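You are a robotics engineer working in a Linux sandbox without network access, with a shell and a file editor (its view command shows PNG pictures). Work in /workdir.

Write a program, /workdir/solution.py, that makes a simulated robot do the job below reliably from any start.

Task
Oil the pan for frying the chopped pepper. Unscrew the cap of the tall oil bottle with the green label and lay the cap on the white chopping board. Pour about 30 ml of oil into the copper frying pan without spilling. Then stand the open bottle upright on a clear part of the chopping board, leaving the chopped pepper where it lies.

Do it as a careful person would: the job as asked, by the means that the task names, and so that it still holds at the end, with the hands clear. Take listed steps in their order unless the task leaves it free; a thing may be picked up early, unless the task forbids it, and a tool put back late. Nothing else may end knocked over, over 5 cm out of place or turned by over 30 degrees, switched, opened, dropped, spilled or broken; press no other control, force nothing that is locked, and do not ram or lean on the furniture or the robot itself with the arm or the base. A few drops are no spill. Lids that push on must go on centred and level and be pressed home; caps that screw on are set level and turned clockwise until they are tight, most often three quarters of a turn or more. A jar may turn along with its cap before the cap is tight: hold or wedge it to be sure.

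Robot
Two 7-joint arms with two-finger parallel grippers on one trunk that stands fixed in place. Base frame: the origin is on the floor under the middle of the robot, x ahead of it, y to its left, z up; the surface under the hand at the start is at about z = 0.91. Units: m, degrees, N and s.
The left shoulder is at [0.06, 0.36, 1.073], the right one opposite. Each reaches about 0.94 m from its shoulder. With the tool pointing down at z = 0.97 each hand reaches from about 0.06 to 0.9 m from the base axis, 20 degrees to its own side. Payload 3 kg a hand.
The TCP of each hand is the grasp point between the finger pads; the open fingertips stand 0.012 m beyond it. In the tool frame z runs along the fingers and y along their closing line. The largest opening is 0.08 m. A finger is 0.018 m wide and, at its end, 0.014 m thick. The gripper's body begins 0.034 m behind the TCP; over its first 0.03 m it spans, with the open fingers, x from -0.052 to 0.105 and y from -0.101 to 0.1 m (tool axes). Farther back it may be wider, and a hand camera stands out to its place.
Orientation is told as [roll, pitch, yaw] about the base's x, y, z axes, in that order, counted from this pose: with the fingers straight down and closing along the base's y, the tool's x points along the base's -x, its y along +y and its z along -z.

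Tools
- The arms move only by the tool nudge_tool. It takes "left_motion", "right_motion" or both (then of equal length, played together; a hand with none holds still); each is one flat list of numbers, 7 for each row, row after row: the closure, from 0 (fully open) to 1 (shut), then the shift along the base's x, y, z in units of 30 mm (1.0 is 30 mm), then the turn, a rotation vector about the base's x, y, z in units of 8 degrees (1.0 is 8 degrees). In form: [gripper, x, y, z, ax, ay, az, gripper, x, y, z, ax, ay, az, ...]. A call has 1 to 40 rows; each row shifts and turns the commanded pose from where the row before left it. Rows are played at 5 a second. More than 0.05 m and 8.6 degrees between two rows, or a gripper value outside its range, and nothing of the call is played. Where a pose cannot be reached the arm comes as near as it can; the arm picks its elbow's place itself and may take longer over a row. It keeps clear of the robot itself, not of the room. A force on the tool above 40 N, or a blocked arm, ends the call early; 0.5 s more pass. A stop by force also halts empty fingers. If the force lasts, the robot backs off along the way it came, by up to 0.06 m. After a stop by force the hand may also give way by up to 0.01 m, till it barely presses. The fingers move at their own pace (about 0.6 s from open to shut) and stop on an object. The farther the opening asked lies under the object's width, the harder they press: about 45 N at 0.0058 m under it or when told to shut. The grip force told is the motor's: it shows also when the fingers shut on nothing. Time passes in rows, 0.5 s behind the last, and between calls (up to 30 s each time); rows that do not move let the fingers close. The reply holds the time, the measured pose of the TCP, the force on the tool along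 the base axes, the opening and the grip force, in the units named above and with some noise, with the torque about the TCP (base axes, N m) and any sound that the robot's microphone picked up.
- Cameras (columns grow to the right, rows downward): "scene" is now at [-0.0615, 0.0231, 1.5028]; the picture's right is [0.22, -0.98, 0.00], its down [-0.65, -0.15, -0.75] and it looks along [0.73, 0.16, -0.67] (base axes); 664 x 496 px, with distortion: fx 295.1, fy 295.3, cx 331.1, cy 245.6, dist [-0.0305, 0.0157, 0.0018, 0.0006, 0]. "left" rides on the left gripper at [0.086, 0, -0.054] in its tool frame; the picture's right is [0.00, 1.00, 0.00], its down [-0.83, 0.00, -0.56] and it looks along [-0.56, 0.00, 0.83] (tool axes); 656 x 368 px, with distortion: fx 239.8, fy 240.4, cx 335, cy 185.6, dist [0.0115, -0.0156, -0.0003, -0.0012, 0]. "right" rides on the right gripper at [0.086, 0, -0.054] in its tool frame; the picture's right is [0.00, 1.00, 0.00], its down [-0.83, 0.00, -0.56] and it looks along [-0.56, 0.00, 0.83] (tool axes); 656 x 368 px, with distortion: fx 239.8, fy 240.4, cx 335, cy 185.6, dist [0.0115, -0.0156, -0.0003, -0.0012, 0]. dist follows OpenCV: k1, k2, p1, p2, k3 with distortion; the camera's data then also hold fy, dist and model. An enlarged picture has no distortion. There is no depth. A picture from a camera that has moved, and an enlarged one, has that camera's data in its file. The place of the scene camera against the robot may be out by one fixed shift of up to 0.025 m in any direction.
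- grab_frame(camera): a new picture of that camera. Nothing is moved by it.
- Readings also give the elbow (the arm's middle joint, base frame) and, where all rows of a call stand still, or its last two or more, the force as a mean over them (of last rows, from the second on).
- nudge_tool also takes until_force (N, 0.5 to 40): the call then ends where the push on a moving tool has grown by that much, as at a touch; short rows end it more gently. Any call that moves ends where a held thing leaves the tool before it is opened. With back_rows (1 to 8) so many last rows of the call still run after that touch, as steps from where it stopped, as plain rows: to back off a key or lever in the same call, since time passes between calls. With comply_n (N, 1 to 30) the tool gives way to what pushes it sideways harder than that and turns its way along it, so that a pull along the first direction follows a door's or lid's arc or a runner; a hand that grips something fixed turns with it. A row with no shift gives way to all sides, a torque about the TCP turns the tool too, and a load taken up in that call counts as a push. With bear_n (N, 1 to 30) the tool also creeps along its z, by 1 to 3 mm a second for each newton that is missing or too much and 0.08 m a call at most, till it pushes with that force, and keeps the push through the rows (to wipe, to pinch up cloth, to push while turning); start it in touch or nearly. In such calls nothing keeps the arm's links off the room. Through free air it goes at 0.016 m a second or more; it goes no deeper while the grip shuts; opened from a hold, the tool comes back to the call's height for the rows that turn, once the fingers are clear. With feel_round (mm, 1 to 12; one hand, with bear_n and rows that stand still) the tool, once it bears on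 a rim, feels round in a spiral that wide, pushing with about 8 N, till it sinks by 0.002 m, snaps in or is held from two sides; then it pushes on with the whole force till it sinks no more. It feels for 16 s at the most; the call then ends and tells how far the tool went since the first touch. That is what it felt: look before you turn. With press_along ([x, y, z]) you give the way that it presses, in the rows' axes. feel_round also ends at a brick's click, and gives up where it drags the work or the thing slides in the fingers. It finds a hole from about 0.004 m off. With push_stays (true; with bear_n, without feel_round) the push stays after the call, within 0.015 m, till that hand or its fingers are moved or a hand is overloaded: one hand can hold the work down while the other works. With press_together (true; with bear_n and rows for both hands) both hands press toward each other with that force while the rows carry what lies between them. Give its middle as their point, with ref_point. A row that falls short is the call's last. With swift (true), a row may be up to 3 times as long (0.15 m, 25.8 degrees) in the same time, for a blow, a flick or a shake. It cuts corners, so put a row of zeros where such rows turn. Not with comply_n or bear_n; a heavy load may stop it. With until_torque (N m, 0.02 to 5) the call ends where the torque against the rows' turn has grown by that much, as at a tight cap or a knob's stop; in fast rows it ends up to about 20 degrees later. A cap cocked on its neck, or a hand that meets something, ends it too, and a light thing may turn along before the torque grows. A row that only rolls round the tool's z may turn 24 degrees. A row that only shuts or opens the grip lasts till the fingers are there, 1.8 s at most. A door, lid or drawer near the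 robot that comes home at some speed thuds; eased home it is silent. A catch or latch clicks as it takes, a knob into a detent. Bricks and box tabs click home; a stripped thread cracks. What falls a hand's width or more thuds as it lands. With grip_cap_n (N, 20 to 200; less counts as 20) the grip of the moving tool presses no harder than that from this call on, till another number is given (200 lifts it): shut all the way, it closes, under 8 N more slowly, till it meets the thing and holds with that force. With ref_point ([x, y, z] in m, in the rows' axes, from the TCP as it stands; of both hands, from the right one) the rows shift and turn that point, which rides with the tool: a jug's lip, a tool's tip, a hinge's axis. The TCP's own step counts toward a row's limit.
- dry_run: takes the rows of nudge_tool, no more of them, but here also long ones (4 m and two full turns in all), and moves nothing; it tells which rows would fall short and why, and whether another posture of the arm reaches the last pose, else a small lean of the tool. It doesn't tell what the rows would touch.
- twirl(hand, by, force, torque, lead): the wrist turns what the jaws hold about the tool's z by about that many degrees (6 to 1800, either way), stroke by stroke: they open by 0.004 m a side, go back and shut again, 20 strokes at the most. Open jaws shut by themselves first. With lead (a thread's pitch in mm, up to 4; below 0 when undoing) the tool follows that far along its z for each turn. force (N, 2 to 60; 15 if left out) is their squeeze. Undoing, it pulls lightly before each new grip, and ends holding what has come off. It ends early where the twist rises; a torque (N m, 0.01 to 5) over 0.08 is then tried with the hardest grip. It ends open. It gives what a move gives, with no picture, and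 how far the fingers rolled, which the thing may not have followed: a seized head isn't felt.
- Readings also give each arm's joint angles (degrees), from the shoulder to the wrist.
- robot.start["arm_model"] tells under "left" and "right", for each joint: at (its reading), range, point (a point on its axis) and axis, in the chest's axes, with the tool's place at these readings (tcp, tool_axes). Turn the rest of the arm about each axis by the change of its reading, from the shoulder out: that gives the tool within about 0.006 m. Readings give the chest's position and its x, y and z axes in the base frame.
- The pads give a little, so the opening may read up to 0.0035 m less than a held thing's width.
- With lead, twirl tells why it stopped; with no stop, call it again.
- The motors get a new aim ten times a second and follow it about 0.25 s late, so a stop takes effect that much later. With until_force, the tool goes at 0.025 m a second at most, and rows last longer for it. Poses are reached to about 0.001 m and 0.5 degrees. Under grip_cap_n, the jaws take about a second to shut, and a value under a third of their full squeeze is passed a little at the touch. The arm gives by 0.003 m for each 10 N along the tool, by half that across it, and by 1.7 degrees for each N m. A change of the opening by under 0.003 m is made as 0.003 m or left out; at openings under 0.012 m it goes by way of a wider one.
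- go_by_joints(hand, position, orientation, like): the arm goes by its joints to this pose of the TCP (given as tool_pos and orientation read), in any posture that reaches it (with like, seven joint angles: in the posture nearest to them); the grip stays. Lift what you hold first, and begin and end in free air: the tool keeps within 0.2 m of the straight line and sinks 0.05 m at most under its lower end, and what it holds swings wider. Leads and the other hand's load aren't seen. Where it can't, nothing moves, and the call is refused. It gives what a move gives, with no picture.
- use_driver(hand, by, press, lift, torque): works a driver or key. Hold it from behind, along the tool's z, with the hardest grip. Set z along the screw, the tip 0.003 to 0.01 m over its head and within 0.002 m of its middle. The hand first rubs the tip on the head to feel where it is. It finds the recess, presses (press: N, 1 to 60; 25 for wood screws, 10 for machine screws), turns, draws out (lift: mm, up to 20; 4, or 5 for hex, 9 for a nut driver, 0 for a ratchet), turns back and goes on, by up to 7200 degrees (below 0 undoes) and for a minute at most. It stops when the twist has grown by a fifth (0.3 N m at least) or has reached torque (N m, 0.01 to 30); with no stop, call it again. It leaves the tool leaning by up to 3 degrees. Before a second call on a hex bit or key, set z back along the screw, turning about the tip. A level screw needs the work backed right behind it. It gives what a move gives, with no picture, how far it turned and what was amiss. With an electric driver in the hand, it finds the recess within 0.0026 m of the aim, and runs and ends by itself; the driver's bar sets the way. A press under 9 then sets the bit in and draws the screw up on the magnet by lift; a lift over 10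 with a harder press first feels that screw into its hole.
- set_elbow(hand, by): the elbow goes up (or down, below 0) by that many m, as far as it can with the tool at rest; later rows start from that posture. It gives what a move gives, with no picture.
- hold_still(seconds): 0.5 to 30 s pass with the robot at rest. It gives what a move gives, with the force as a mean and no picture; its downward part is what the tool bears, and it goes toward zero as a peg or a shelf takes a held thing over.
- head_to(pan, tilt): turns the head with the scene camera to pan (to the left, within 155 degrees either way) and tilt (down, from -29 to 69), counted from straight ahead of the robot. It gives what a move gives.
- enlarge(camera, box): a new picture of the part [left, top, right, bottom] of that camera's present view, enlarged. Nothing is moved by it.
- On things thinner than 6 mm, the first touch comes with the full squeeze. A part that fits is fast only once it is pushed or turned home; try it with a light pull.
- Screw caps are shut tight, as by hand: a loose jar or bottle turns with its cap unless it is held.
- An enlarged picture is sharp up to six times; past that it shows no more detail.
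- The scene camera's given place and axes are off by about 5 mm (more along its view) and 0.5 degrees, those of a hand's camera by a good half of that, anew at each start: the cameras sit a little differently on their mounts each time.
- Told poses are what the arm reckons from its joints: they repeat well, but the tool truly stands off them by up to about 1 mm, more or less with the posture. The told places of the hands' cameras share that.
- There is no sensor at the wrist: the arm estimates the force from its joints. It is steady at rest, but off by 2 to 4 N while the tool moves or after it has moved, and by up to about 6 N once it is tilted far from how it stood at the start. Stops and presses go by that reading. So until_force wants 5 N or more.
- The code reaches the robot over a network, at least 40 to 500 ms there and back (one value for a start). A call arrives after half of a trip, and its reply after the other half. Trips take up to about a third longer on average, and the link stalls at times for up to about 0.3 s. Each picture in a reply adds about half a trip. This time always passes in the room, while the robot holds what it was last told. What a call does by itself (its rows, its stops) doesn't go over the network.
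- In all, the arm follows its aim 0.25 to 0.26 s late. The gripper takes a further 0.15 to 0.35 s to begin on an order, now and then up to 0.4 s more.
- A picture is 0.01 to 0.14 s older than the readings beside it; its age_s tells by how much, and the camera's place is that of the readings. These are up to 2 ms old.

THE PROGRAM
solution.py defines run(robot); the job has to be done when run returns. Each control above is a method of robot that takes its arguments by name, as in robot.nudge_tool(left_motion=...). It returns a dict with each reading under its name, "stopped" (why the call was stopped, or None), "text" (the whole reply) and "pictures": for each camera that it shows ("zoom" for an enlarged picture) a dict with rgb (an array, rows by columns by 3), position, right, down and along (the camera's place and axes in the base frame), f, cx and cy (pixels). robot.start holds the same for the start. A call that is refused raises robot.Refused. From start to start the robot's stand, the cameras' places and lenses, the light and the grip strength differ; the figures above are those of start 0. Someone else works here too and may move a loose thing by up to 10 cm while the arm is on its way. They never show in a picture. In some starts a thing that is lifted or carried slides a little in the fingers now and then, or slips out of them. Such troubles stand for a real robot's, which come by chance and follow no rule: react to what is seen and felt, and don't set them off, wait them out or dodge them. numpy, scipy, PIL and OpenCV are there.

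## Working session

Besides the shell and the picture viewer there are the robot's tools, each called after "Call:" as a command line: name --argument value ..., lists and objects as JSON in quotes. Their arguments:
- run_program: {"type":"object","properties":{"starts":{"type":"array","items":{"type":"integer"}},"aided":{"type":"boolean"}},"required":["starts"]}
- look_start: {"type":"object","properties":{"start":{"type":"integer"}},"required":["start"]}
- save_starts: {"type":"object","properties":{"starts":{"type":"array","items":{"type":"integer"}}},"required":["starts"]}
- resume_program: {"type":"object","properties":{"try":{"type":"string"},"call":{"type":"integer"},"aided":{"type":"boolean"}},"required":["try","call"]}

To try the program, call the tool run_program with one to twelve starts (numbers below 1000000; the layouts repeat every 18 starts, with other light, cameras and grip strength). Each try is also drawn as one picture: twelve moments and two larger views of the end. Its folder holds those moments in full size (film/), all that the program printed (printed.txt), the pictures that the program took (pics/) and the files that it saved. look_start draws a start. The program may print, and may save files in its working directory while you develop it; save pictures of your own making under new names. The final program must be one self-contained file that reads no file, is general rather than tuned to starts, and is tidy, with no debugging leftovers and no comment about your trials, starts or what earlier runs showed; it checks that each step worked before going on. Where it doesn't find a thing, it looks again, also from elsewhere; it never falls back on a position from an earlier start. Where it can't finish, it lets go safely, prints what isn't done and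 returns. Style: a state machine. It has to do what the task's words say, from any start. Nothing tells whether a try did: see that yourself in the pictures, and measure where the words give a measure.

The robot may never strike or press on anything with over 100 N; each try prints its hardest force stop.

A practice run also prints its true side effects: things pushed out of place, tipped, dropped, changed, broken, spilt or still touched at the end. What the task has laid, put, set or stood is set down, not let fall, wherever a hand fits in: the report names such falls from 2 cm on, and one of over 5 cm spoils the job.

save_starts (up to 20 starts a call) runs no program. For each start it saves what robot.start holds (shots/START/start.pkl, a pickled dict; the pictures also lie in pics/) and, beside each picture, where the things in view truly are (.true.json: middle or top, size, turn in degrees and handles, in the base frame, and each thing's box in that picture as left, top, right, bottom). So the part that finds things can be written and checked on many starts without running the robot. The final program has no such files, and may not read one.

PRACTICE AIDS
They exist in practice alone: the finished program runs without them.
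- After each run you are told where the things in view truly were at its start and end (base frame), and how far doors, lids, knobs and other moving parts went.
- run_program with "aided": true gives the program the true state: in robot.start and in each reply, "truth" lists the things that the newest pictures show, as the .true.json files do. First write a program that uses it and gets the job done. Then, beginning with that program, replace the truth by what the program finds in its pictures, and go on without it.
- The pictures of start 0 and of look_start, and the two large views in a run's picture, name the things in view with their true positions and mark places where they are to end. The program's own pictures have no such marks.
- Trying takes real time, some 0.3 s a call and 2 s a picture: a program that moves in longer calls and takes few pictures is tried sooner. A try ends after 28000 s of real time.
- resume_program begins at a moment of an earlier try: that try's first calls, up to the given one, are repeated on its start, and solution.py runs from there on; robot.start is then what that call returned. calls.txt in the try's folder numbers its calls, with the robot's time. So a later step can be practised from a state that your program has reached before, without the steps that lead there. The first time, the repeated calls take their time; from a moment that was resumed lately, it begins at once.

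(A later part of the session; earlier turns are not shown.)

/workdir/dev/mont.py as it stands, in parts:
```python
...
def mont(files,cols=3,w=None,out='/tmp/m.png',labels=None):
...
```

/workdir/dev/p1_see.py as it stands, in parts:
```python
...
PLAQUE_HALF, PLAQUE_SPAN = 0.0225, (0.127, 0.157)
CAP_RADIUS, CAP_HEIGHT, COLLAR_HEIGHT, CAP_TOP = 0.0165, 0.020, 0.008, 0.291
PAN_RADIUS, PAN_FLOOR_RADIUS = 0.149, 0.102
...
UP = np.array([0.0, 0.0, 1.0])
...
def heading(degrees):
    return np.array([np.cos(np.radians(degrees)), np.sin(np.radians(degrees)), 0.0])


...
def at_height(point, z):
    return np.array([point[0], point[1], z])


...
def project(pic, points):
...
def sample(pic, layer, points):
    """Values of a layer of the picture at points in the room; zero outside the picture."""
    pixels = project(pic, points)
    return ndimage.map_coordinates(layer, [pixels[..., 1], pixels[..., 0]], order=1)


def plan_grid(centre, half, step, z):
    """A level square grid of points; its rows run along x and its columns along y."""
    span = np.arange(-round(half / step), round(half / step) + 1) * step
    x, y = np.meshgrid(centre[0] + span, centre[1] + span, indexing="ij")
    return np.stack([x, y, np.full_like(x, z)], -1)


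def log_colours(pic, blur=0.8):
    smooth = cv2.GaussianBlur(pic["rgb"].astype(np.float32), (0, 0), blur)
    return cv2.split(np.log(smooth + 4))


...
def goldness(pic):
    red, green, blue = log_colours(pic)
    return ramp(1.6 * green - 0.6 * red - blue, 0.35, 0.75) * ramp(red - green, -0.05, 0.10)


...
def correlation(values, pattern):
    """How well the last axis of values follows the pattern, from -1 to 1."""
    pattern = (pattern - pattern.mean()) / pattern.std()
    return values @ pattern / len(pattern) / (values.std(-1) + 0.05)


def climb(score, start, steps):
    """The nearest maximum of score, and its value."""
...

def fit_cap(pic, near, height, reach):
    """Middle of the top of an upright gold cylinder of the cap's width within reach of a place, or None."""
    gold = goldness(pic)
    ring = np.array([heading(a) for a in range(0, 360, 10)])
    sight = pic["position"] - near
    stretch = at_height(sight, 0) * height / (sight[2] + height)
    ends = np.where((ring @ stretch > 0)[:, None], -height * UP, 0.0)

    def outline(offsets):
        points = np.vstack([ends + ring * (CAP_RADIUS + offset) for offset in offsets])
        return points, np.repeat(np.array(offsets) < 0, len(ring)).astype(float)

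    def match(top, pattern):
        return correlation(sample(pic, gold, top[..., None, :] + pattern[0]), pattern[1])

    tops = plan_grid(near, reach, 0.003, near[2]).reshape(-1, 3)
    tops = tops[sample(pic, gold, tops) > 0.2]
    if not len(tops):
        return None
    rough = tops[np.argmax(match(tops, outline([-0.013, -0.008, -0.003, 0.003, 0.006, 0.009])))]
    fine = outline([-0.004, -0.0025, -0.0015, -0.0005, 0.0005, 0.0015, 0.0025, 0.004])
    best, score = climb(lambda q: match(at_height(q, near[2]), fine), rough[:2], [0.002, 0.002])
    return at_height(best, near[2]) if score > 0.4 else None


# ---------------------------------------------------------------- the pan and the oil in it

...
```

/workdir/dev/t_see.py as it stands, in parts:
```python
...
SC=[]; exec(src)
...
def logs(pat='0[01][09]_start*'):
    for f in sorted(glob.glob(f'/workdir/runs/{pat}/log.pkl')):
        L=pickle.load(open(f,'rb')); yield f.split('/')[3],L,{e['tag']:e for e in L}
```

```bash
cd /workdir; cat dev/lib0.py; cat dev/aided1.py; cat dev/t_see.py; cat /tmp/f.py
```

```text
import numpy as np, cv2, pickle
from scipy.spatial.transform import Rotation as Ro
np.set_printoptions(precision=4,suppress=True,linewidth=200)
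R0=np.diag([-1.,1,-1])
def rot(v): return Ro.from_rotvec(np.asarray(v,float),degrees=True).as_matrix()
def frame(z,x):
    z=np.array(z,float); z/=np.linalg.norm(z); x=np.array(x,float); x-=z*(x@z); x/=np.linalg.norm(x)
    return np.c_[x,np.cross(z,x),z]
def hd(a): return np.array([np.cos(np.radians(a)),np.sin(np.radians(a)),0])
UP=np.array([0,0,1.])
class Rig:
    def __init__(s,robot):
        s.robot=robot; s.st=dict(robot.start); s.grip={h:(0. if s.st[h+'_finger_force']<5 else 1.) for h in('left','right')}; s.n=0
    def call(s,name,**k):
        r=getattr(s.robot,name)(**k); s.st.update(r); s.n+=1
        if r.get('stopped'): print('STOPPED',name,r['stopped'])
        return r
    def pose(s,h):
        return np.array(s.st[h+'_tool_pos']),Ro.from_euler('xyz',s.st[h+'_orientation'],degrees=True).as_matrix()@R0
    def show(s,h,tag=''):
        t=s.st; print(s.n,tag,'t',t['time_s'],h,t[h+'_tool_pos'],t[h+'_orientation'],'F',t[h+'_contact_force'],'mF',t.get(h+'_mean force'),'M',t[h+'_moment'],'w',t[h+'_gripper_width'],t[h+'_finger_force'],'q',t[h+'_joint angles'])
    def move(s,h,p=None,R=None,step=.035,turn=7.,ref=None,settle=0,**k):
        p0,Ra=s.pose(h)
        if ref is not None: p0=p0+ref; k['ref_point']=list(map(float,ref))
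        d=np.zeros(3) if p is None else np.asarray(p)-p0
        w=np.zeros(3) if R is None else Ro.from_matrix(R@Ra.T).as_rotvec(degrees=True)
        n=int(np.ceil(max(np.linalg.norm(d)/step,np.linalg.norm(w)/turn,1)))
        wt=np.ones(n)
        if n>2: wt=np.r_[.33,.67,np.ones(n-1),.67,.33]
        wt/=wt.sum()
        rows=[[s.grip[h],*(d*a/.03),*(w*a/8)] for a in wt]+[[s.grip[h],0,0,0,0,0,0]]*settle
        for i in range(0,len(rows),40):
            r=s.call('nudge_tool',**{h+'_motion':[float(x) for row in rows[i:i+40] for x in row]},**k)
            if r['stopped']: break
        return r
    def jaws(s,h,c,**k):
        s.grip[h]=c
        return s.call('nudge_tool',**{h+'_motion':[c,0,0,0,0,0,0]*3},**k)
    def truth(s):
        return {t['name']:t for t in s.st.get('truth',[])}
    def zoom(s,cam,pic,P,rad):
        d=np.asarray(P)-pic['position']; z=d@pic['along']; u=pic['cx']+pic['f']*(d@pic['right'])/z; v=pic['cy']+pic['f']*(d@pic['down'])/z
        H,W=pic['rgb'].shape[:2]; b=pic['f']*rad/z; a=b*W/H
        return s.call('enlarge',camera=cam,box=[int(max(0,u-a)),int(max(0,v-b)),int(min(W,u+a)),int(min(H,v+b))])['pictures']['zoom']
    def grab(s,cam): return s.call('grab_frame',camera=cam)['pictures'][cam]
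import numpy as np, cv2, pickle
from scipy.spatial.transform import Rotation as Ro
np.set_printoptions(precision=4,suppress=True,linewidth=200)
R0=np.diag([-1.,1,-1])
def rot(v): return Ro.from_rotvec(np.asarray(v,float),degrees=True).as_matrix()
def frame(z,x):
    z=np.array(z,float); z/=np.linalg.norm(z); x=np.array(x,float); x-=z*(x@z); x/=np.linalg.norm(x)
    return np.c_[x,np.cross(z,x),z]
def hd(a): return np.array([np.cos(np.radians(a)),np.sin(np.radians(a)),0])
UP=np.array([0,0,1.])
class Rig:
    def __init__(s,robot):
        s.robot=robot; s.st=dict(robot.start); s.grip={h:(0. if s.st[h+'_finger_force']<5 else 1.) for h in('left','right')}; s.n=0
    def call(s,name,**k):
        r=getattr(s.robot,name)(**k); s.st.update(r); s.n+=1
        if r.get('stopped'): print('STOPPED',name,r['stopped'])
        return r
    def pose(s,h):
        return np.array(s.st[h+'_tool_pos']),Ro.from_euler('xyz',s.st[h+'_orientation'],degrees=True).as_matrix()@R0
    def show(s,h,tag=''):
        t=s.st; print(s.n,tag,'t',t['time_s'],h,t[h+'_tool_pos'],t[h+'_orientation'],'F',t[h+'_contact_force'],'mF',t.get(h+'_mean force'),'M',t[h+'_moment'],'w',t[h+'_gripper_width'],t[h+'_finger_force'],'q',t[h+'_joint angles'])
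    def move(s,h,p=None,R=None,step=.035,turn=7.,ref=None,settle=0,**k):
        p0,Ra=s.pose(h)
        if ref is not None: p0=p0+ref; k['ref_point']=list(map(float,ref))
        d=np.zeros(3) if p is None else np.asarray(p)-p0
        w=np.zeros(3) if R is None else Ro.from_matrix(R@Ra.T).as_rotvec(degrees=True)
        n=int(np.ceil(max(np.linalg.norm(d)/step,np.linalg.norm(w)/turn,1)))
        wt=np.ones(n)
        if n>2: wt=np.r_[.33,.67,np.ones(n-1),.67,.33]
        wt/=wt.sum()
        rows=[[s.grip[h],*(d*a/.03),*(w*a/8)] for a in wt]+[[s.grip[h],0,0,0,0,0,0]]*settle
        for i in range(0,len(rows),40):
            r=s.call('nudge_tool',**{h+'_motion':[float(x) for row in rows[i:i+40] for x in row]},**k)
            if r['stopped']: break
        return r
    def jaws(s,h,c,**k):
        s.grip[h]=c
        return s.call('nudge_tool',**{h+'_motion':[c,0,0,0,0,0,0]*3},**k)
    def truth(s):
        return {t['name']:t for t in s.st.get('truth',[])}
    def zoom(s,cam,pic,P,rad):
        d=np.asarray(P)-pic['position']; z=d@pic['along']; u=pic['cx']+pic['f']*(d@pic['right'])/z; v=pic['cy']+pic['f']*(d@pic['down'])/z
        H,W=pic['rgb'].shape[:2]; b=pic['f']*rad/z; a=b*W/H
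        return s.call('enlarge',camera=cam,box=[int(max(0,u-a)),int(max(0,v-b)),int(min(W,u+a)),int(min(H,v+b))])['pictures']['zoom']
    def grab(s,cam): return s.call('grab_frame',camera=cam)['pictures'][cam]
def proj(p,P):
    d=P-p['position']; z=d@p['along']; return np.stack([p['cx']+p['f']*(d@p['right'])/z,p['cy']+p['f']*(d@p['down'])/z],-1)
def rect(p,c,z=.915,r=.13,res=.001):
    a=np.arange(-r,r,res); X,Y=np.meshgrid(c[0]-a,c[1]-a,indexing='ij'); uv=proj(p,np.stack([X,Y,X*0+z],-1)).astype(np.float32)
    return cv2.remap(p['rgb'],uv[...,0],uv[...,1],cv2.INTER_LINEAR)
class Rig2(Rig):
    def __init__(s,robot):
        Rig.__init__(s,robot); s.T={}; s.T.update(s.truth()); s.log=[]; s.last={}; s.tag='start'; s.hold={}
    def call(s,name,**k):
        r=Rig.call(s,name,**k); T=s.truth(); s.T.update(T)
        for n in('olive oil bottle','lid','frying pan','chopping board'):
            if n not in T: continue
            c=np.array(T[n].get('top',T[n].get('centre'))); fr='world'
            if n=='chopping board':
                t=[t for t in s.st['truth'] if t['name']==n and 'top' in t]
                if not t: continue
                c=np.array(t[0]['top'])
            if n in s.hold:
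                p,R=s.pose(s.hold[n]); c=R.T@(c-p); fr=s.hold[n]
            elif n=='lid' and 'olive oil bottle' in s.hold and not s.last.get('off'): continue
            o=s.last.get(n)
            if o is None or o[0]!=fr or np.linalg.norm(c-o[1])>.0025:
                if o is not None and o[0]==fr: print('EVENT',s.n,s.st['time_s'],s.tag,name,n,fr,o[1],'->',c,'yaw',T[n]['yaw'],'tilt',T[n].get('tilt'),'R',s.st['right_tool_pos'],s.st['right_gripper_width'],'L',s.st['left_tool_pos'],s.st['left_gripper_width'])
                s.last[n]=(fr,c)
        for l in r['text'].split('\n'):
            if l.startswith('sound') or 'heard' in l: print('SOUND',s.n,s.tag,l)
        return r
    def keep(s,tag,p):
        s.log.append(dict(tag=tag,pic=p,T={k:v for k,v in s.T.items() if k!='jalapeno piece'},right=s.pose('right'),left=s.pose('left'),t=s.st['time_s'])); return p
    def c(s,n): return np.array(s.T[n]['centre'])
def run(robot):
    g=Rig2(robot)
    try: job(g)
    finally: pickle.dump(g.log,open('log.pkl','wb'))
def job(g):
    B='olive oil bottle'
    g.call('head_to',pan=8,tilt=40); sp=g.keep('scene',g.grab('scene'))
    pan=lambda: np.r_[g.c('frying pan')[:2]-.097*hd(g.T['frying pan']['yaw']+180)[:2],.955]
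    g.keep('label0',g.zoom('scene',sp,g.c(B),.15)); g.keep('pan0',g.zoom('scene',sp,pan(),.16))
    g.keep('left0',g.grab('left'))
    for k in range(4):
        g.tag='approach'
        b=g.c(B); h=hd(g.T[B]['yaw']+180); Rg=frame(h,UP); b[2]=0
        g.move('right',b+[-.03,-.03,1.31],rot([0,0,-30])@R0); p=g.keep('top',g.grab('right')); g.keep('topz',g.zoom('right',p,g.c('lid'),.05))
        g.move('right',b-.14*h+1.25*UP,Rg); p=g.keep('side',g.grab('right')); g.keep('sidez',g.zoom('right',p,g.c('lid'),.05))
        g.move('right',b-.13*h+1.08*UP,Rg); g.keep('pre',g.grab('right'))
        g.move('right',b-.06*h+1.022*UP,Rg); g.keep('label1',g.zoom('scene',sp,g.c(B),.15))
        if np.linalg.norm((g.c(B)-b)[:2])<.003: break
        g.move('right',b-.13*h+1.08*UP,Rg); g.move('right',b-.14*h+1.28*UP,Rg)
    g.tag='grasp'; g.move('right',b-.005*h+1.022*UP,Rg,step=.015); g.jaws('right',1); g.show('right'); g.hold[B]='right'
    g.keep('label2',g.zoom('scene',sp,g.c(B),.15)); g.keep('level',g.grab('right'))
    g.tag='shift'; p,R=g.pose('right'); d=pan()-b; d[2]=0; d/=np.linalg.norm(d); s=0
    while np.linalg.norm((b+s*d)[:2]-[.06,.36])>.64 and np.linalg.norm((b+s*d-pan())[:2])>.22: s+=.005
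    g.move('right',p+.015*UP,step=.01); g.move('right',p+s*d+.015*UP,step=.02); g.move('right',p+s*d-.01*UP,step=.003,until_force=6); g.show('right')
    g.keep('label3',g.zoom('scene',sp,g.c(B),.15))
    g.tag='cap'; lid=g.c('lid'); Rl=rot([0,0,-45])@R0
    g.move('left',[lid[0]-.03,lid[1]+.03,1.27],Rl); g.move('left',lid+[0,0,.035],rot([0,0,-90])@R0); g.keep('capA',g.grab('left'))
    g.move('left',lid+[0,0,.035],rot([0,0,0])@R0); g.keep('capB',g.grab('left'))
    lid=g.c('lid'); g.move('left',lid+[0,0,.004],step=.015); g.keep('capC',g.grab('left')); g.show('left')
    r=g.call('twirl',hand='left',by=-900,force=30,torque=2,lead=-3); print(r['text'].split('\n')[-3:]); g.show('left'); g.grip['left']=1; g.hold['lid']='left'; g.last['off']=1
    g.tag='lift cap'; g.jaws('left',1,grip_cap_n=30); p,R=g.pose('left'); g.move('left',p+[0,0,.03],step=.01); g.keep('capD',g.grab('left'))
    bd=np.array([t for t in [g.T['chopping board']]][0].get('top',g.T['chopping board'].get('centre'))); bd=np.array(g.last['chopping board'][1])
    spot=bd+[-.08,.11,0]; Rl=rot([0,0,-25])@rot([0,-10,0])@R0
    g.tag='carry cap'; g.move('left',spot+[-.04,0,.26],Rl); g.keep('board',g.grab('left')); g.move('left',spot+[0,0,.03],Rl); g.keep('capE',g.grab('left'))
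    g.move('left',spot,Rl,step=.003,until_force=6); g.show('left'); del g.hold['lid']
    g.jaws('left',.3); g.move('left',spot+[-.02,0,.15],Rl); g.grip['left']=0; g.keep('capF',g.grab('left')); print(g.T['lid'])
    g.move('left',[.45,.2,1.35],rot([0,0,0])@R0); g.keep('left1',g.grab('left')); g.move('left',[.36,.5,1.33],rot([0,0,0])@R0)
    g.tag='to pan'; g.keep('pan1',g.zoom('scene',sp,pan(),.16))
    h=hd(115); ax=np.cross(UP,h); Rg=frame(h,UP); C=pan()*[1,1,0]
    p,R=g.pose('right'); g.move('right',p+.03*UP,step=.01); g.move('right',C-.24*h+1.07*UP,Rg,turn=4,step=.025)
    g.keep('label4',g.zoom('scene',sp,g.c(B),.15)); C=pan()*[1,1,0]
    g.move('right',C-.19*h+1.05*UP,rot(ax*55)@Rg,turn=4); g.keep('label5',g.zoom('scene',sp,g.c(B),.15))
    g.tag='pour'; C=pan()*[1,1,0]; ref=None
    def area():
        nonlocal ref
        p=g.keep('pour',g.zoom('scene',sp,C+.93*UP,.15)); f=cv2.GaussianBlur(rect(p,C).astype(np.float32),(0,0),1); ch=np.log((f[...,2]+1)/(f[...,0]+1))
        if ref is None: ref=ch
        yy,xx=np.mgrid[:ch.shape[0],:ch.shape[1]]; m=((ch-ref)<-.3)&(np.hypot(xx-130,yy-130)<100)
        m=cv2.morphologyEx(m.astype(np.uint8),cv2.MORPH_OPEN,np.ones((5,5),np.uint8))
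        cs,_=cv2.findContours(m,cv2.RETR_EXTERNAL,cv2.CHAIN_APPROX_NONE); return max([cv2.contourArea(c) for c in cs]+[0])/100
    area(); a=62; out=[]
    for i in range(60):
        g.move('right',C-.19*h+1.03*UP,rot(ax*a)@Rg,turn=3); A=area(); out.append((g.st['time_s'],a,round(A*.225,1)))
        if A*.225>26 or a>105: break
        if A<3: a+=3 if a<80 else 1.5
        elif (out[-1][2]-out[-2][2])<1.5: a+=.5
    g.move('right',C-.19*h+1.04*UP,rot(ax*(a-12))@Rg,turn=6); g.call('hold_still',seconds=3); out.append((g.st['time_s'],a,round(area()*.225,1))); print(out[-14:])
    g.tag='to board'; g.move('right',C-.24*h+1.07*UP,Rg,turn=4); g.keep('label6',g.zoom('scene',sp,g.c(B),.15)); g.keep('level2',g.grab('right'))
    bd=np.array(g.last['chopping board'][1]); spot=bd+[-.05,-.125,0]; h=hd(70); Rg=frame(h,UP)
    g.move('right',spot*[1,1,0]-.005*h+1.07*UP,Rg,turn=4,step=.025); g.keep('label7',g.zoom('scene',sp,g.c(B),.15))
    g.move('right',spot*[1,1,0]-.005*h+1.01*UP,Rg,step=.004,until_force=8); g.show('right'); del g.hold[B]
    g.jaws('right',0); p,R=g.pose('right'); g.move('right',p-.1*h+.04*UP,step=.02); g.keep('end',g.grab('right')); g.move('right',p-.15*h+.25*UP); g.keep('endscene',g.grab('scene')); print(g.T[B])
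import sys,time,glob; sys.path.insert(0,'/workdir/dev')
import pickle,json,numpy as np
src=open('/workdir/dev/p1_see.py').read()
import re
src=re.sub(r'    return (.*) if (score|scores\.max\(\)) > ',r'    SC.append(\2)\n    return \1 if \2 > ',src).replace('    if score < 0.45:','    SC.append(score)\n    if score < 0.45:')
SC=[]; exec(src)
np.set_printoptions(precision=1,suppress=True,linewidth=200)
def stats(n,a):
    a=np.array(a,float); print(n,len(a),'mean',a.mean(0),'sd',a.std(0),'min',a.min(0),'max',a.max(0))
def shots():
    for s in range(38):
        d=pickle.load(open(f'/workdir/shots/{s}/start.pkl','rb')); T={t['name']:t for t in json.load(open(f'/workdir/shots/{s}/pics/000_scene.true.json'))['things']}
        yield s,d['pictures'],T
def logs(pat='0[01][09]_start*'):
    for f in sorted(glob.glob(f'/workdir/runs/{pat}/log.pkl')):
        L=pickle.load(open(f,'rb')); yield f.split('/')[3],L,{e['tag']:e for e in L}
exec(open('/workdir/dev/t_see.py').read())
A={k:[] for k in('spot','panL','board','t')}
for s,P,T in shots():
    b=np.array(T['olive oil bottle']['centre']); pan=np.array(T['frying pan']['centre'])-[0,.097,0]; bd=np.array(T['chopping board']['top'])
    t0=time.time(); f=spot_bottle(P['scene']); A['spot'].append([*(f-b)[:2]*1e3,SC[-1]*100]); t1=time.time()
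    p=fit_pan(P['left'],WORK_CENTRE,.5); t2=time.time()
    if p is None: print(s,'no pan',SC[-1])
    else: A['panL'].append([*(p-pan)[:2]*1e3,SC[-1]*100])
    B=fit_board(P['left'],WORK_CENTRE,.45); t3=time.time()
    if B is None: print(s,'no board',SC[-1])
    else: A['board'].append([*(B.centre-bd)[:2]*1e3,B.yaw,SC[-1]*100])
    A['t'].append([t1-t0,t2-t1,t3-t2])
for k,v in A.items(): stats(k,v)
A={k:[] for k in('top','left','shift','pan0','pan1')}
for n,L,D in logs():
    B='olive oil bottle'; e=D['label0']; b=np.array(e['T'][B]['centre']); b[2]=.91
    f0=spot_bottle(D['scene']['pic']); f,fa=fit_standing_bottle(e['pic'],f0,range(50,131,20)); sc=SC[-1]
    sh,fa2=fit_camera_shift(e['pic'],b,f,fa); A['shift'].append([*sh*1e3,fa,fa2,sc*100])
    cal=lambda p: dict(p,position=p['position']+sh)
    pan=np.array(e['T']['frying pan']['centre'])-[0,.097,0]
    p=fit_pan(cal(D['scene']['pic']),WORK_CENTRE,.5); A['pan0'].append([*(p-pan)[:2]*1e3,SC[-1]*100])
    p=fit_pan(cal(D['pan0']['pic']),p,.05); A['pan1'].append([*(p-pan)[:2]*1e3,SC[-1]*100])
    top=np.array(D['top']['T']['lid']['centre'])+.01*UP; c=fit_cap(D['top']['pic'],top+[.02,.01,0],.028,.05); A['top'].append([*(c-top)[:2]*1e3,SC[-1]*100])
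    if 'capA' in D:
        top=np.array(D['capA']['T']['lid']['centre'])+.01*UP; cs=[fit_cap(D[k]['pic'],top+[.004,.003,0],.028,.02) for k in('capA','capB')]; Rs=[D[k]['left'][1] for k in('capA','capB')]
        er=np.linalg.solve((Rs[0]-Rs[1])[:2,:2],(cs[0]-cs[1])[:2]); c=cs[0][:2]-Rs[0][:2,:2]@er
        A['left'].append([*(c-top[:2])*1e3,*er*1e3,SC[-2]*100,SC[-1]*100])
    o=''
    for k in('label1','label2','label3','label4','label5','label6','label7'):
        if k not in D: continue
        e=D[k]; t=e['T'][B]
        if k=='label1': f,fa=fit_standing_bottle(cal(e['pic']),b,[90]); o+=f' {(f-b)[:2]*1e3}'; continue
        t0=time.time(); H=fit_hold(cal(e['pic']),e['right'],(.112,.005,0)); dt=time.time()-t0
        if H is None: o+=f' {k} None {SC[-1]:.2f}'; continue
        ft,ax=H.bottle_pose(*e['right']); er=e['right'][1].T@(ft+.144*ax[:,0]-t['centre'])*1e3
        o+=f' |{er[0]:.0f},{er[2]:.0f} {H.lean:.1f} s{SC[-1]:.2f}'
    print(n,o)
for k,v in A.items(): stats(k,v)
print(dt)
```

```bash
cd /workdir; cp /tmp/f.py dev/t_all.py; cat dev/mont.py; cat > /tmp/g.py <<'E'
exec(open('/workdir/dev/t_see.py').read())
from mont import mont
ims=[];lab=[]
for n,L,D in logs():
    ims.append(D['top']['pic']['rgb']); lab.append(n)
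print(len(ims))
import cv2
fs=[]
for i,m in enumerate(ims):
    cv2.imwrite(f'/tmp/a{i}.png',m[...,::-1]); fs.append(f'/tmp/a{i}.png')
mont(fs,4,440,'/tmp/m.png',lab)
E
python3 /tmp/g.py
```

```text
import sys, numpy as np
from PIL import Image, ImageDraw
def mont(files,cols=3,w=None,out='/tmp/m.png',labels=None):
    ims=[Image.open(f).convert('RGB') if isinstance(f,str) else Image.fromarray(f) for f in files]
    if w: ims=[i.resize((w,int(i.height*w/i.width)),Image.LANCZOS) for i in ims]
    W=max(i.width for i in ims); rows=[ims[i:i+cols] for i in range(0,len(ims),cols)]
    H=[max(i.height for i in r) for r in rows]
    M=Image.new('RGB',(W*min(cols,len(ims)),sum(H))); d=ImageDraw.Draw(M); k=0
    for j,r in enumerate(rows):
        for i,im in enumerate(r):
            M.paste(im,(W*i,sum(H[:j])))
            lab=labels[k] if labels else (files[k].split('/')[-1] if isinstance(files[k],str) else str(k))
            d.text((W*i+3,sum(H[:j])+2),lab,fill=(0,255,255)); k+=1
    M.save(out)
if __name__=='__main__':
    mont(sys.argv[3:],int(sys.argv[1]),int(sys.argv[2]))
14
```

View /tmp/m.png

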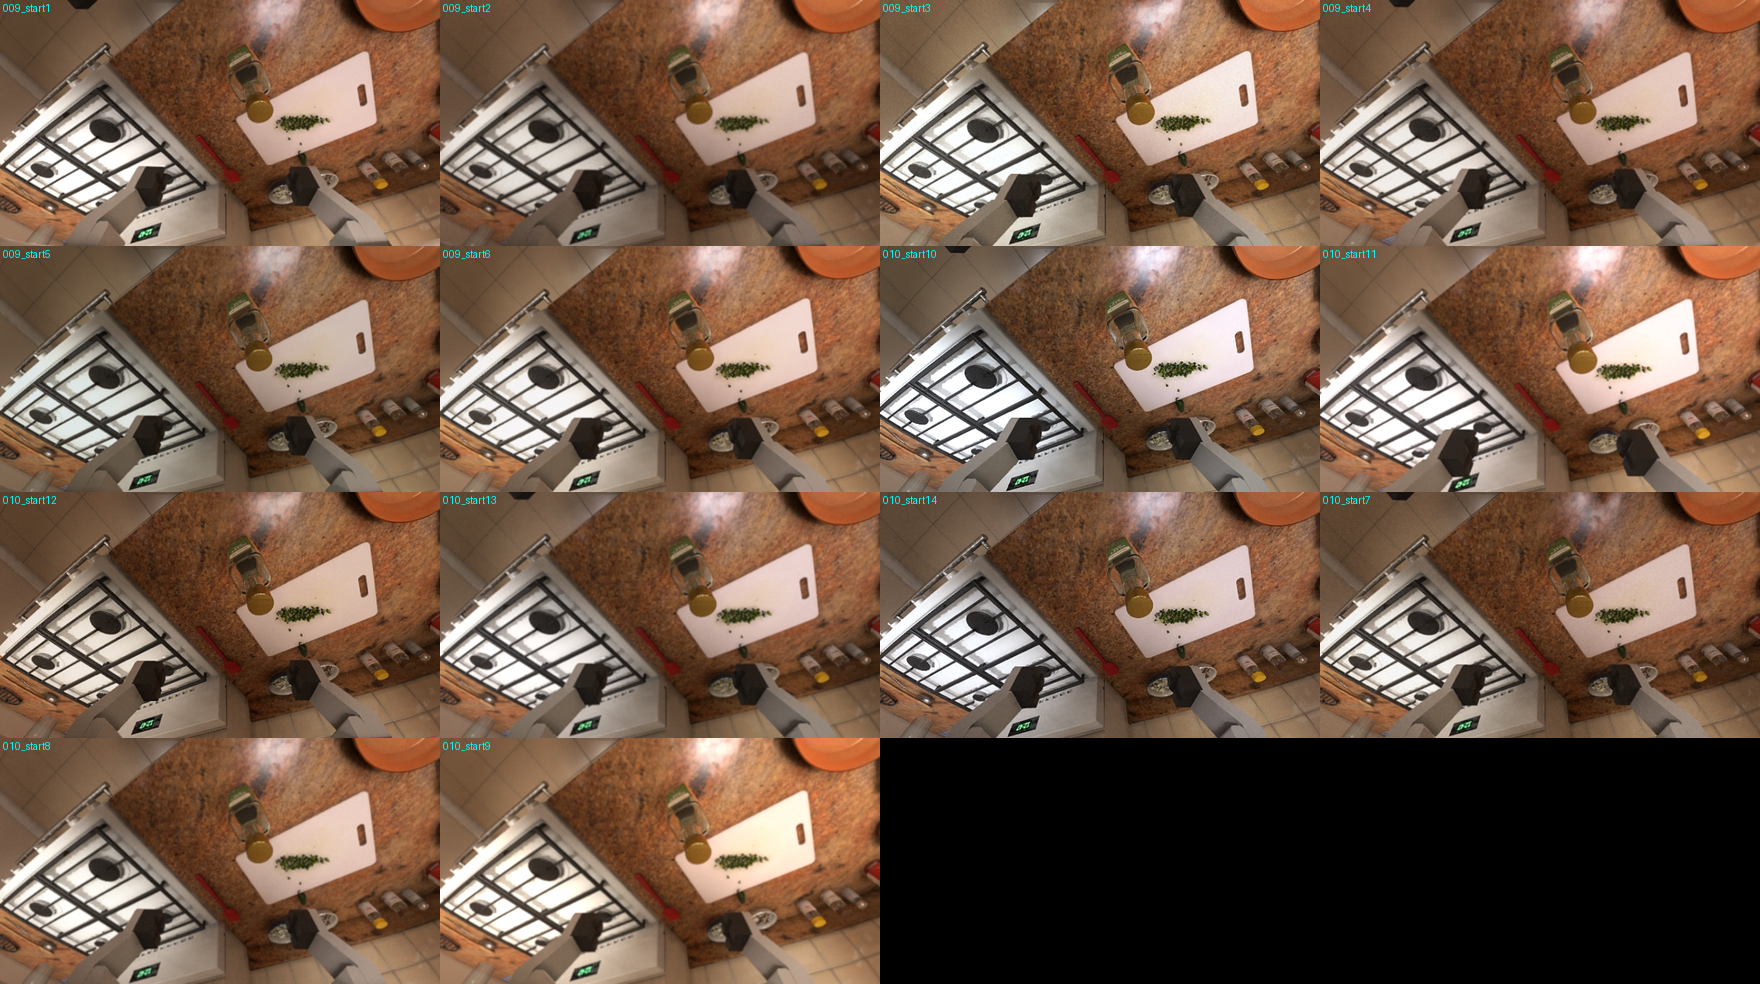

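```bash
cd /workdir; cat > /tmp/g.py <<'E'
exec(open('/workdir/dev/t_see.py').read())
from mont import mont
np.set_printoptions(precision=2,suppress=True,linewidth=200)
ims=[];lab=[]
for n,L,D in logs():
    for k in ('top','capA','capB','capF'):
        if k not in D: continue
        e=D[k]; p=e['pic']; top=np.array(e['T']['lid']['centre'])+.01*UP
        r,g,b=log_colours(p)
        G=plan_grid(top,.007,.001,top[2]).reshape(-1,3)
        f=lambda G:[np.median(sample(p,x,G)) for x in (g,r-g,g-b)]
        bd=np.array(e['T']['olive oil bottle']['centre'])+[.285,.2,0]
        if k=='top':
            C=plan_grid(top+[.05,.15,0],.04,.004,.91).reshape(-1,3); W=plan_grid(bd,.04,.004,.919).reshape(-1,3)
            print(n,k,'cap',np.array(f(G)),'counter',np.array(f(C)),'board',np.array(f(W)),'med',np.median(g))
        else: print('   ',k,np.array(f(G)))
        u,v=project(p,top).astype(int)
        if n.startswith('009'):
            s=(slice(max(v-60,0),v+60),slice(u-60,u+60))
            ims+= [p['rgb'][s],np.repeat((goldness(p)[s]*255).astype(np.uint8)[...,None],3,2)]; lab+=[n[4:]+k,'']
mont(ims,8,200,'/tmp/m.png',lab)
E
python3 /tmp/g.py
```

```text
009_start1 top cap [4.4  0.4  0.99] counter [4.73 0.32 0.29] board [5.33 0.14 0.07] med 4.5413256
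    capA [4.17 0.35 0.98]
    capB [4.42 0.41 1.03]
    capF [4.43 0.4  1.03]
009_start2 top cap [4.32 0.41 0.99] counter [4.83 0.31 0.31] board [5.27 0.14 0.09] med 4.4496884
    capA [4.03 0.38 0.99]
    capB [4.25 0.44 1.06]
    capF [4.3  0.44 1.07]
009_start3 top cap [4.53 0.37 0.95] counter [4.96 0.27 0.27] board [5.45 0.06 0.05] med 4.6943684
    capA [4.24 0.32 0.9 ]
    capB [4.41 0.39 0.99]
    capF [4.51 0.38 0.98]
009_start4 top cap [4.38 0.42 0.99] counter [4.76 0.33 0.3 ] board [5.31 0.14 0.08] med 4.5434647
    capA [4.17 0.4  0.98]
    capB [4.31 0.46 1.04]
    capF [4.43 0.45 1.06]
009_start5 top cap [4.31 0.36 1.01] counter [4.73 0.28 0.3 ] board [5.24 0.1  0.08] med 4.466338
    capA [4.2  0.33 0.92]
    capB [4.3  0.4  1.03]
    capF [4.4  0.39 1.01]
009_start6 top cap [4.43 0.4  0.98] counter [4.86 0.31 0.29] board [5.37 0.12 0.07] med 4.5908785
    capA [4.33 0.37 0.93]
    capB [4.57 0.43 1.  ]
    capF [4.47 0.44 1.04]
010_start10 top cap [4.47 0.31 0.88] counter [4.96 0.23 0.21] board [5.48 0.05 0.  ] med 4.6281004
010_start11 top cap [4.57 0.37 0.9 ] counter [5.04 0.29 0.24] board [5.52 0.03 0.03] med 4.710629
010_start12 top cap [4.26 0.43 1.07] counter [4.71 0.33 0.35] board [5.25 0.15 0.12] med 4.429468
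010_start13 top cap [4.35 0.37 0.97] counter [4.83 0.29 0.26] board [5.34 0.12 0.05] med 4.548945
010_start14 top cap [4.42 0.35 0.9 ] counter [4.79 0.27 0.24] board [5.33 0.1  0.03] med 4.52503
010_start7 top cap [4.34 0.4  1.  ] counter [4.59 0.33 0.3 ] board [5.25 0.14 0.08] med 4.4555664
010_start8 top cap [4.4  0.39 0.98] counter [4.81 0.31 0.31] board [5.33 0.14 0.09] med 4.550318
010_start9 top cap [4.57 0.4  0.99] counter [5.01 0.31 0.34] board [5.51 0.04 0.12] med 4.7082453
```

View /tmp/m.png

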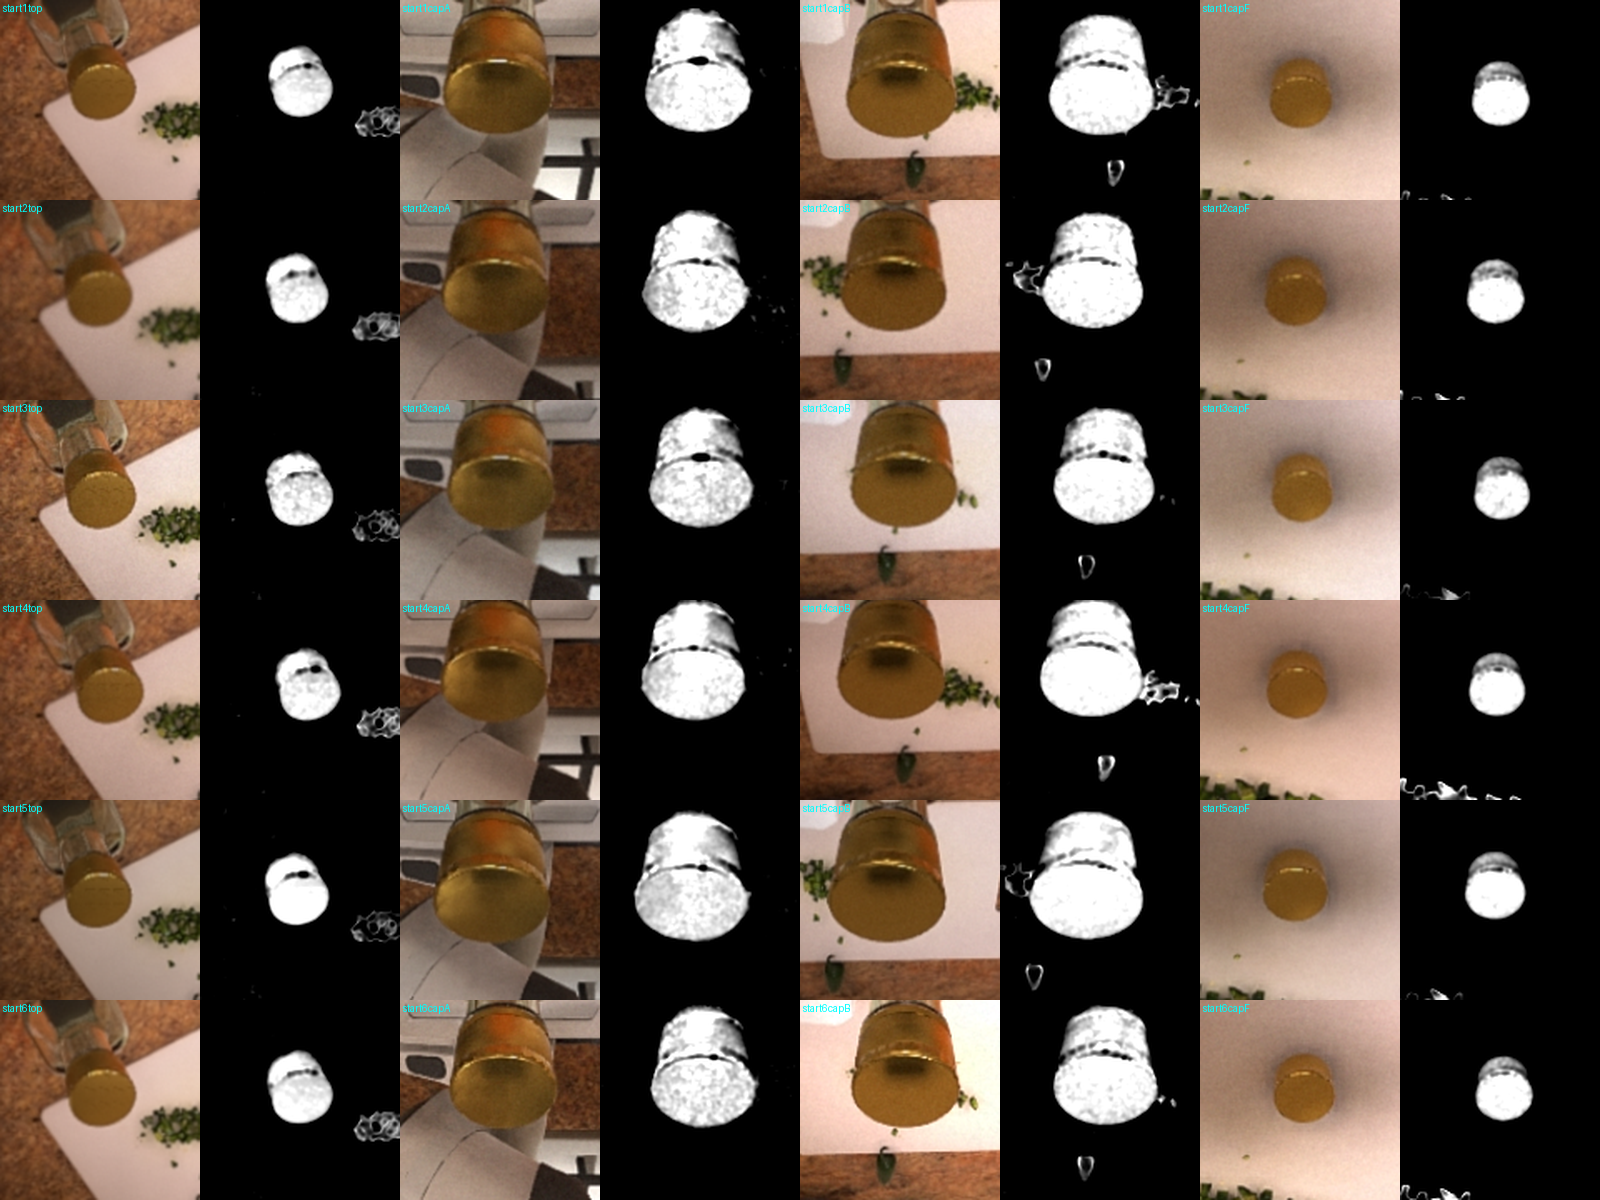

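```bash
cd /workdir; cat > /tmp/g.py <<'E'
exec(open('/workdir/dev/t_see.py').read())
from mont import mont
np.set_printoptions(precision=2,suppress=True,linewidth=200)
ims=[];lab=[]
for n,L,D in logs():
    o=n
    for k in ('top','topz','capA','capB','capF'):
        if k not in D: continue
        e=D[k]; p=e['pic']; top=np.array(e['T']['lid']['centre'])+.01*UP
        H=.02 if k=='capF' else .028
        c=fit_cap(p,top+[.01,.005,0],H,.04)
        o+=f' {k} {None if c is None else (c-top)[:2]*1e3} {SC[-1]:.2f}'
        if n in('009_start1','009_start2','009_start3'):
            im=p['rgb'].copy(); u,v=project(p,top).astype(int); r=60 if k!='topz' else 150
            s=(slice(max(v-r,0),v+r),slice(u-r,u+r)); im=cv2.resize(im[s],None,fx=300/r/2,fy=300/r/2,interpolation=cv2.INTER_CUBIC)
            ring=np.array([heading(a) for a in range(0,360,10)])*CAP_RADIUS
            for t,col in ((top,(0,0,255)),(c,(0,255,0))):
                if t is None: continue
                for dz in (0,-H):
                    for q in project(p,t+ring+dz*UP): cv2.circle(im,tuple(((q+.5-[s[1].start,s[0].start])*150/r).astype(int)),1,col,-1)
            ims.append(im); lab.append(n+k)
    print(o)
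mont(ims,5,300,'/tmp/m.png',lab)
E
python3 /tmp/g.py
```

```text
009_start1 top [-6.92  3.21] 0.41 topz [-1.76  3.93] 0.42 capA [-1.16  3.5 ] 0.45 capB [6.89 0.  ] 0.43 capF [-1.82 -0.41] 0.44
009_start2 top None 0.40 topz [-2.34  0.5 ] 0.48 capA [-1.56  3.96] 0.43 capB [-5.19 -2.79] 0.43 capF [-4.5  -1.48] 0.43
009_start3 top [-2.73  1.12] 0.46 topz [2.91 1.04] 0.54 capA None 0.38 capB None 0.40 capF None 0.35
009_start4 top [-3.42  5.04] 0.42 topz [-1.26  5.45] 0.49 capA [-1.83  9.36] 0.42 capB None 0.33 capF None 0.36
009_start5 top [-3.53 -0.13] 0.43 topz [-1.76 -0.05] 0.50 capA [-2.88 -1.82] 0.56 capB [-0.16 -4.2 ] 0.55 capF [-1.93 -2.84] 0.41
009_start6 top [-3.02  2.29] 0.44 topz [-1.35  1.64] 0.52 capA None 0.38 capB [3.24 1.28] 0.42 capF [-4.23  2.28] 0.43
010_start10 top [-4.88  0.72] 0.44 topz [-1.59 -0.77] 0.47
010_start11 top [2.74 3.45] 0.48 topz [6.92 1.9 ] 0.63
010_start12 top [2.54 1.27] 0.44 topz [-3.9   1.95] 0.51
010_start13 top [-2.65  3.89] 0.42 topz [-0.4   4.61] 0.50
010_start14 top [-1.79  0.49] 0.45 topz [ 5.83 -0.8 ] 0.50
010_start7 top [-1.52 -0.28] 0.45 topz [ 6.05 -0.69] 0.50
010_start8 top [-3.26  1.25] 0.41 topz [2.39 2.1 ] 0.45
010_start9 top [-2.4  -2.39] 0.40 topz [-0.29 -2.48] 0.49
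```

View /tmp/m.png

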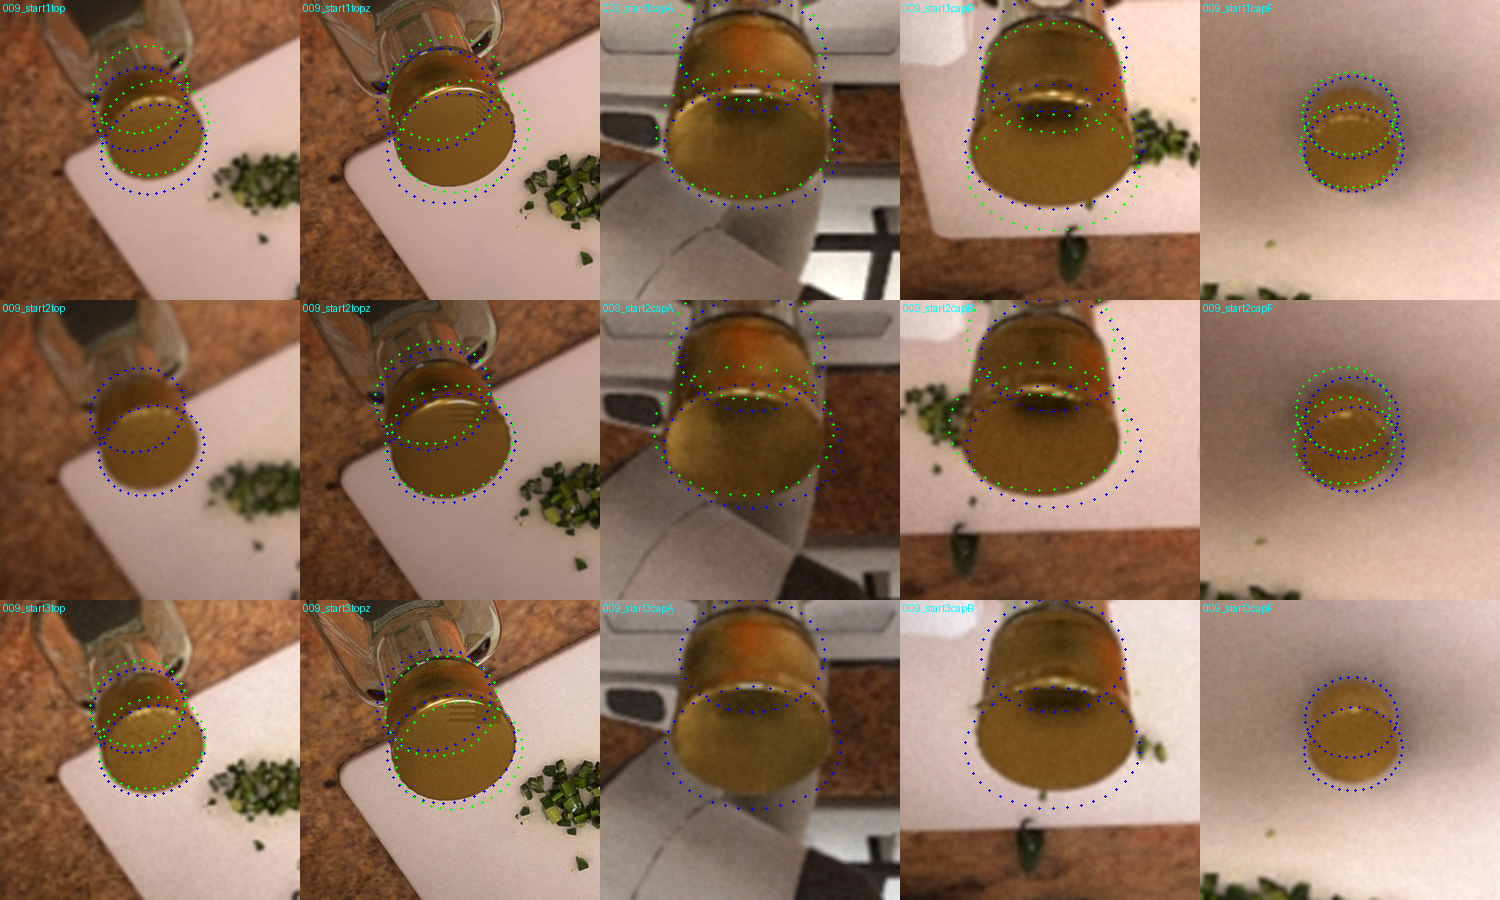

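```bash
cd /workdir; python3 - <<'E'
s=open('dev/p1_see.py').read()
a=s.index('def fit_cap('); b=s.index('# ---------------------------------------------------------------- the pan and')
s=s[:a]+'''def fit_cap(pic, near, reach):
    """Middle of the top of the upright gold cap within reach of a place and at its height, or None."""
    gold = goldness(pic)
    ring = np.array([heading(a) for a in range(0, 360, 10)])
    lower_rim = (ring @ (pic["position"] - near) > 0)[:, None] * UP

    def match(top, radius, height, offsets):
        offsets = np.r_[-np.array(offsets), offsets]
        points = np.vstack([ring * (radius + offset) - height * lower_rim for offset in offsets])
        inside = np.repeat(offsets < 0, len(ring)).astype(float)
        return correlation(sample(pic, gold, top[..., None, :] + points), inside)

    tops = plan_grid(near, reach, 0.003, near[2]).reshape(-1, 3)
    tops = tops[sample(pic, gold, tops) > 0.2]
    if not len(tops):
        return None
    rough = tops[np.argmax(match(tops, CAP_RADIUS, CAP_HEIGHT, [0.003, 0.006, 0.01]))]
    best, score = climb(lambda q: match(at_height(q, near[2]), q[2], q[3], [0.0005, 0.001, 0.002, 0.003]),
                        np.r_[rough[:2], CAP_RADIUS, CAP_HEIGHT], [0.002, 0.002, -0.001, 0.002])
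    DBG.append(best)
    return at_height(best, near[2]) if score > 0.5 and abs(best[2] - CAP_RADIUS) < 0.004 else None


'''+s[b:]
s=s.replace('CAP_RADIUS, CAP_HEIGHT, COLLAR_HEIGHT, CAP_TOP = 0.0165, 0.020, 0.008, 0.291','CAP_RADIUS, CAP_HEIGHT, CAP_TOP = 0.015, 0.020, 0.291')
open('dev/p1_see.py','w').write(s)
t=open('dev/t_see.py').read().replace('SC=[];','SC=[]; DBG=[];')
open('dev/t_see.py','w').write(t)
E
cat > /tmp/g.py <<'E'
exec(open('/workdir/dev/t_see.py').read())
for n,L,D in logs():
    o=n[4:]; cs={}
    for k in ('top','topz','capA','capB','capF'):
        if k not in D: continue
        e=D[k]; p=e['pic']; top=np.array(e['T']['lid']['centre'])+.01*UP
        c=fit_cap(p,top+[.01,.005,0],.04); cs[k]=c-top
        o+=f' {k} {None if c is None else (c-top)[:2]*1e3} {DBG[-1][2:]*1e3} {SC[-1]:.2f}'
    print(o)
    if 'capA' in D:
        Rs=[D[k]['left'][1] for k in('capA','capB')]
        er=np.linalg.solve((Rs[0]-Rs[1])[:2,:2],(cs['capA']-cs['capB'])[:2]); print('    err',(cs['capA'][:2]-Rs[0][:2,:2]@er)*1e3,'bias',er*1e3, D['capA']['T']['lid'].get('size'))
E
python3 /tmp/g.py
```

```text
start1 top [-4.1  2. ] [13.5 21.3] 0.84 topz [-2.8  2.3] [14.2 23.8] 0.87 capA [-1.   0.9] [14.1 22.4] 0.79 capB [ 0.9 -0.2] [13.8 23.2] 0.83 capF [ 1.1 -1.4] [13.8 16.4] 0.75
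    err [0.5 1.3] bias [-0.4 -1.5] [0.033, 0.033, 0.02]
start2 top [-1.4 -0.1] [13.1 21.8] 0.85 topz [-0.1  0. ] [14.4 22.7] 0.88 capA [-1.7  0.8] [13.7 21.9] 0.79 capB [-1.4 -2.5] [13.3 22.4] 0.85 capF [-1.3 -3. ] [13.5 16.8] 0.77
    err [ 0.1 -0.7] bias [ 1.5 -1.8] [0.033, 0.033, 0.02]
start3 top [-0.6  0.6] [14.3 22.2] 0.84 topz [0.4 0.7] [15.1 23.7] 0.88 capA [-0.3  3. ] [13.7 21.4] 0.78 capB [-3.7  0.7] [13.2 21.9] 0.83 capF [-1.6  0.8] [13.4 15.8] 0.73
    err [-0.9  0.2] bias [2.8 0.5] [0.033, 0.033, 0.02]
start4 top [-0.3  4.4] [13.5 22. ] 0.84 topz [0.6 4.3] [14.5 23.3] 0.87 capA [-1.9  5.9] [13.5 21.6] 0.80 capB [-6.4 -2.8] [12.7 23.2] 0.81 capF [-4.7 -0.5] [13.2 17.3] 0.76
    err [ 0.2 -0.7] bias [ 6.6 -2.1] [0.033, 0.033, 0.02]
start5 top [-0.6 -0.6] [13.6 22.1] 0.86 topz [ 0.4 -0.6] [14.6 22.4] 0.89 capA [-3.2 -2.3] [15.4 24.2] 0.79 capB [ 1.2 -3.9] [15.1 24.8] 0.84 capF [-4.2 -1.8] [14.2 17.6] 0.75
    err [-0.2 -1. ] bias [-1.4 -2.9] [0.033, 0.033, 0.02]
start6 top [-0.4  0.9] [13.7 23. ] 0.84 topz [0.6 1.1] [14.7 23.9] 0.87 capA [0.3 2.4] [13.7 23. ] 0.79 capB [-4.  1.] [13.7 21.7] 0.83 capF [-0.7  1.4] [13.4 18.2] 0.76
    err [-1.1 -0.4] bias [2.9 1.5] [0.033, 0.033, 0.02]
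start10 top [-2.4  0.1] [14.  21.3] 0.83 topz [-1.4  0.2] [14.7 23.9] 0.86
start11 top [4.7 2.4] [14.4 24. ] 0.81 topz [5.8 2.6] [15.6 25.1] 0.85
start12 top [-2.9  1.9] [14.  21.6] 0.86 topz [-1.8  1.8] [14.6 23.4] 0.89
start13 top [0.5 3.5] [13.4 23.1] 0.84 topz [1.6 3.7] [14.6 24.2] 0.88
start14 top [ 0.8 -0.3] [14.  23.5] 0.82 topz [1.9 0. ] [15.  22.8] 0.87
start7 top [ 1.  -0.5] [14.  22.4] 0.84 topz [ 2.1 -0.4] [14.7 24. ] 0.87
start8 top [-0.2  0.3] [13.5 21.5] 0.84 topz [1.2 0.4] [14.5 23.4] 0.89
start9 top [ 0.9 -2.9] [13.2 22. ] 0.84 topz [ 1.9 -2.9] [14.5 22.7] 0.88
```

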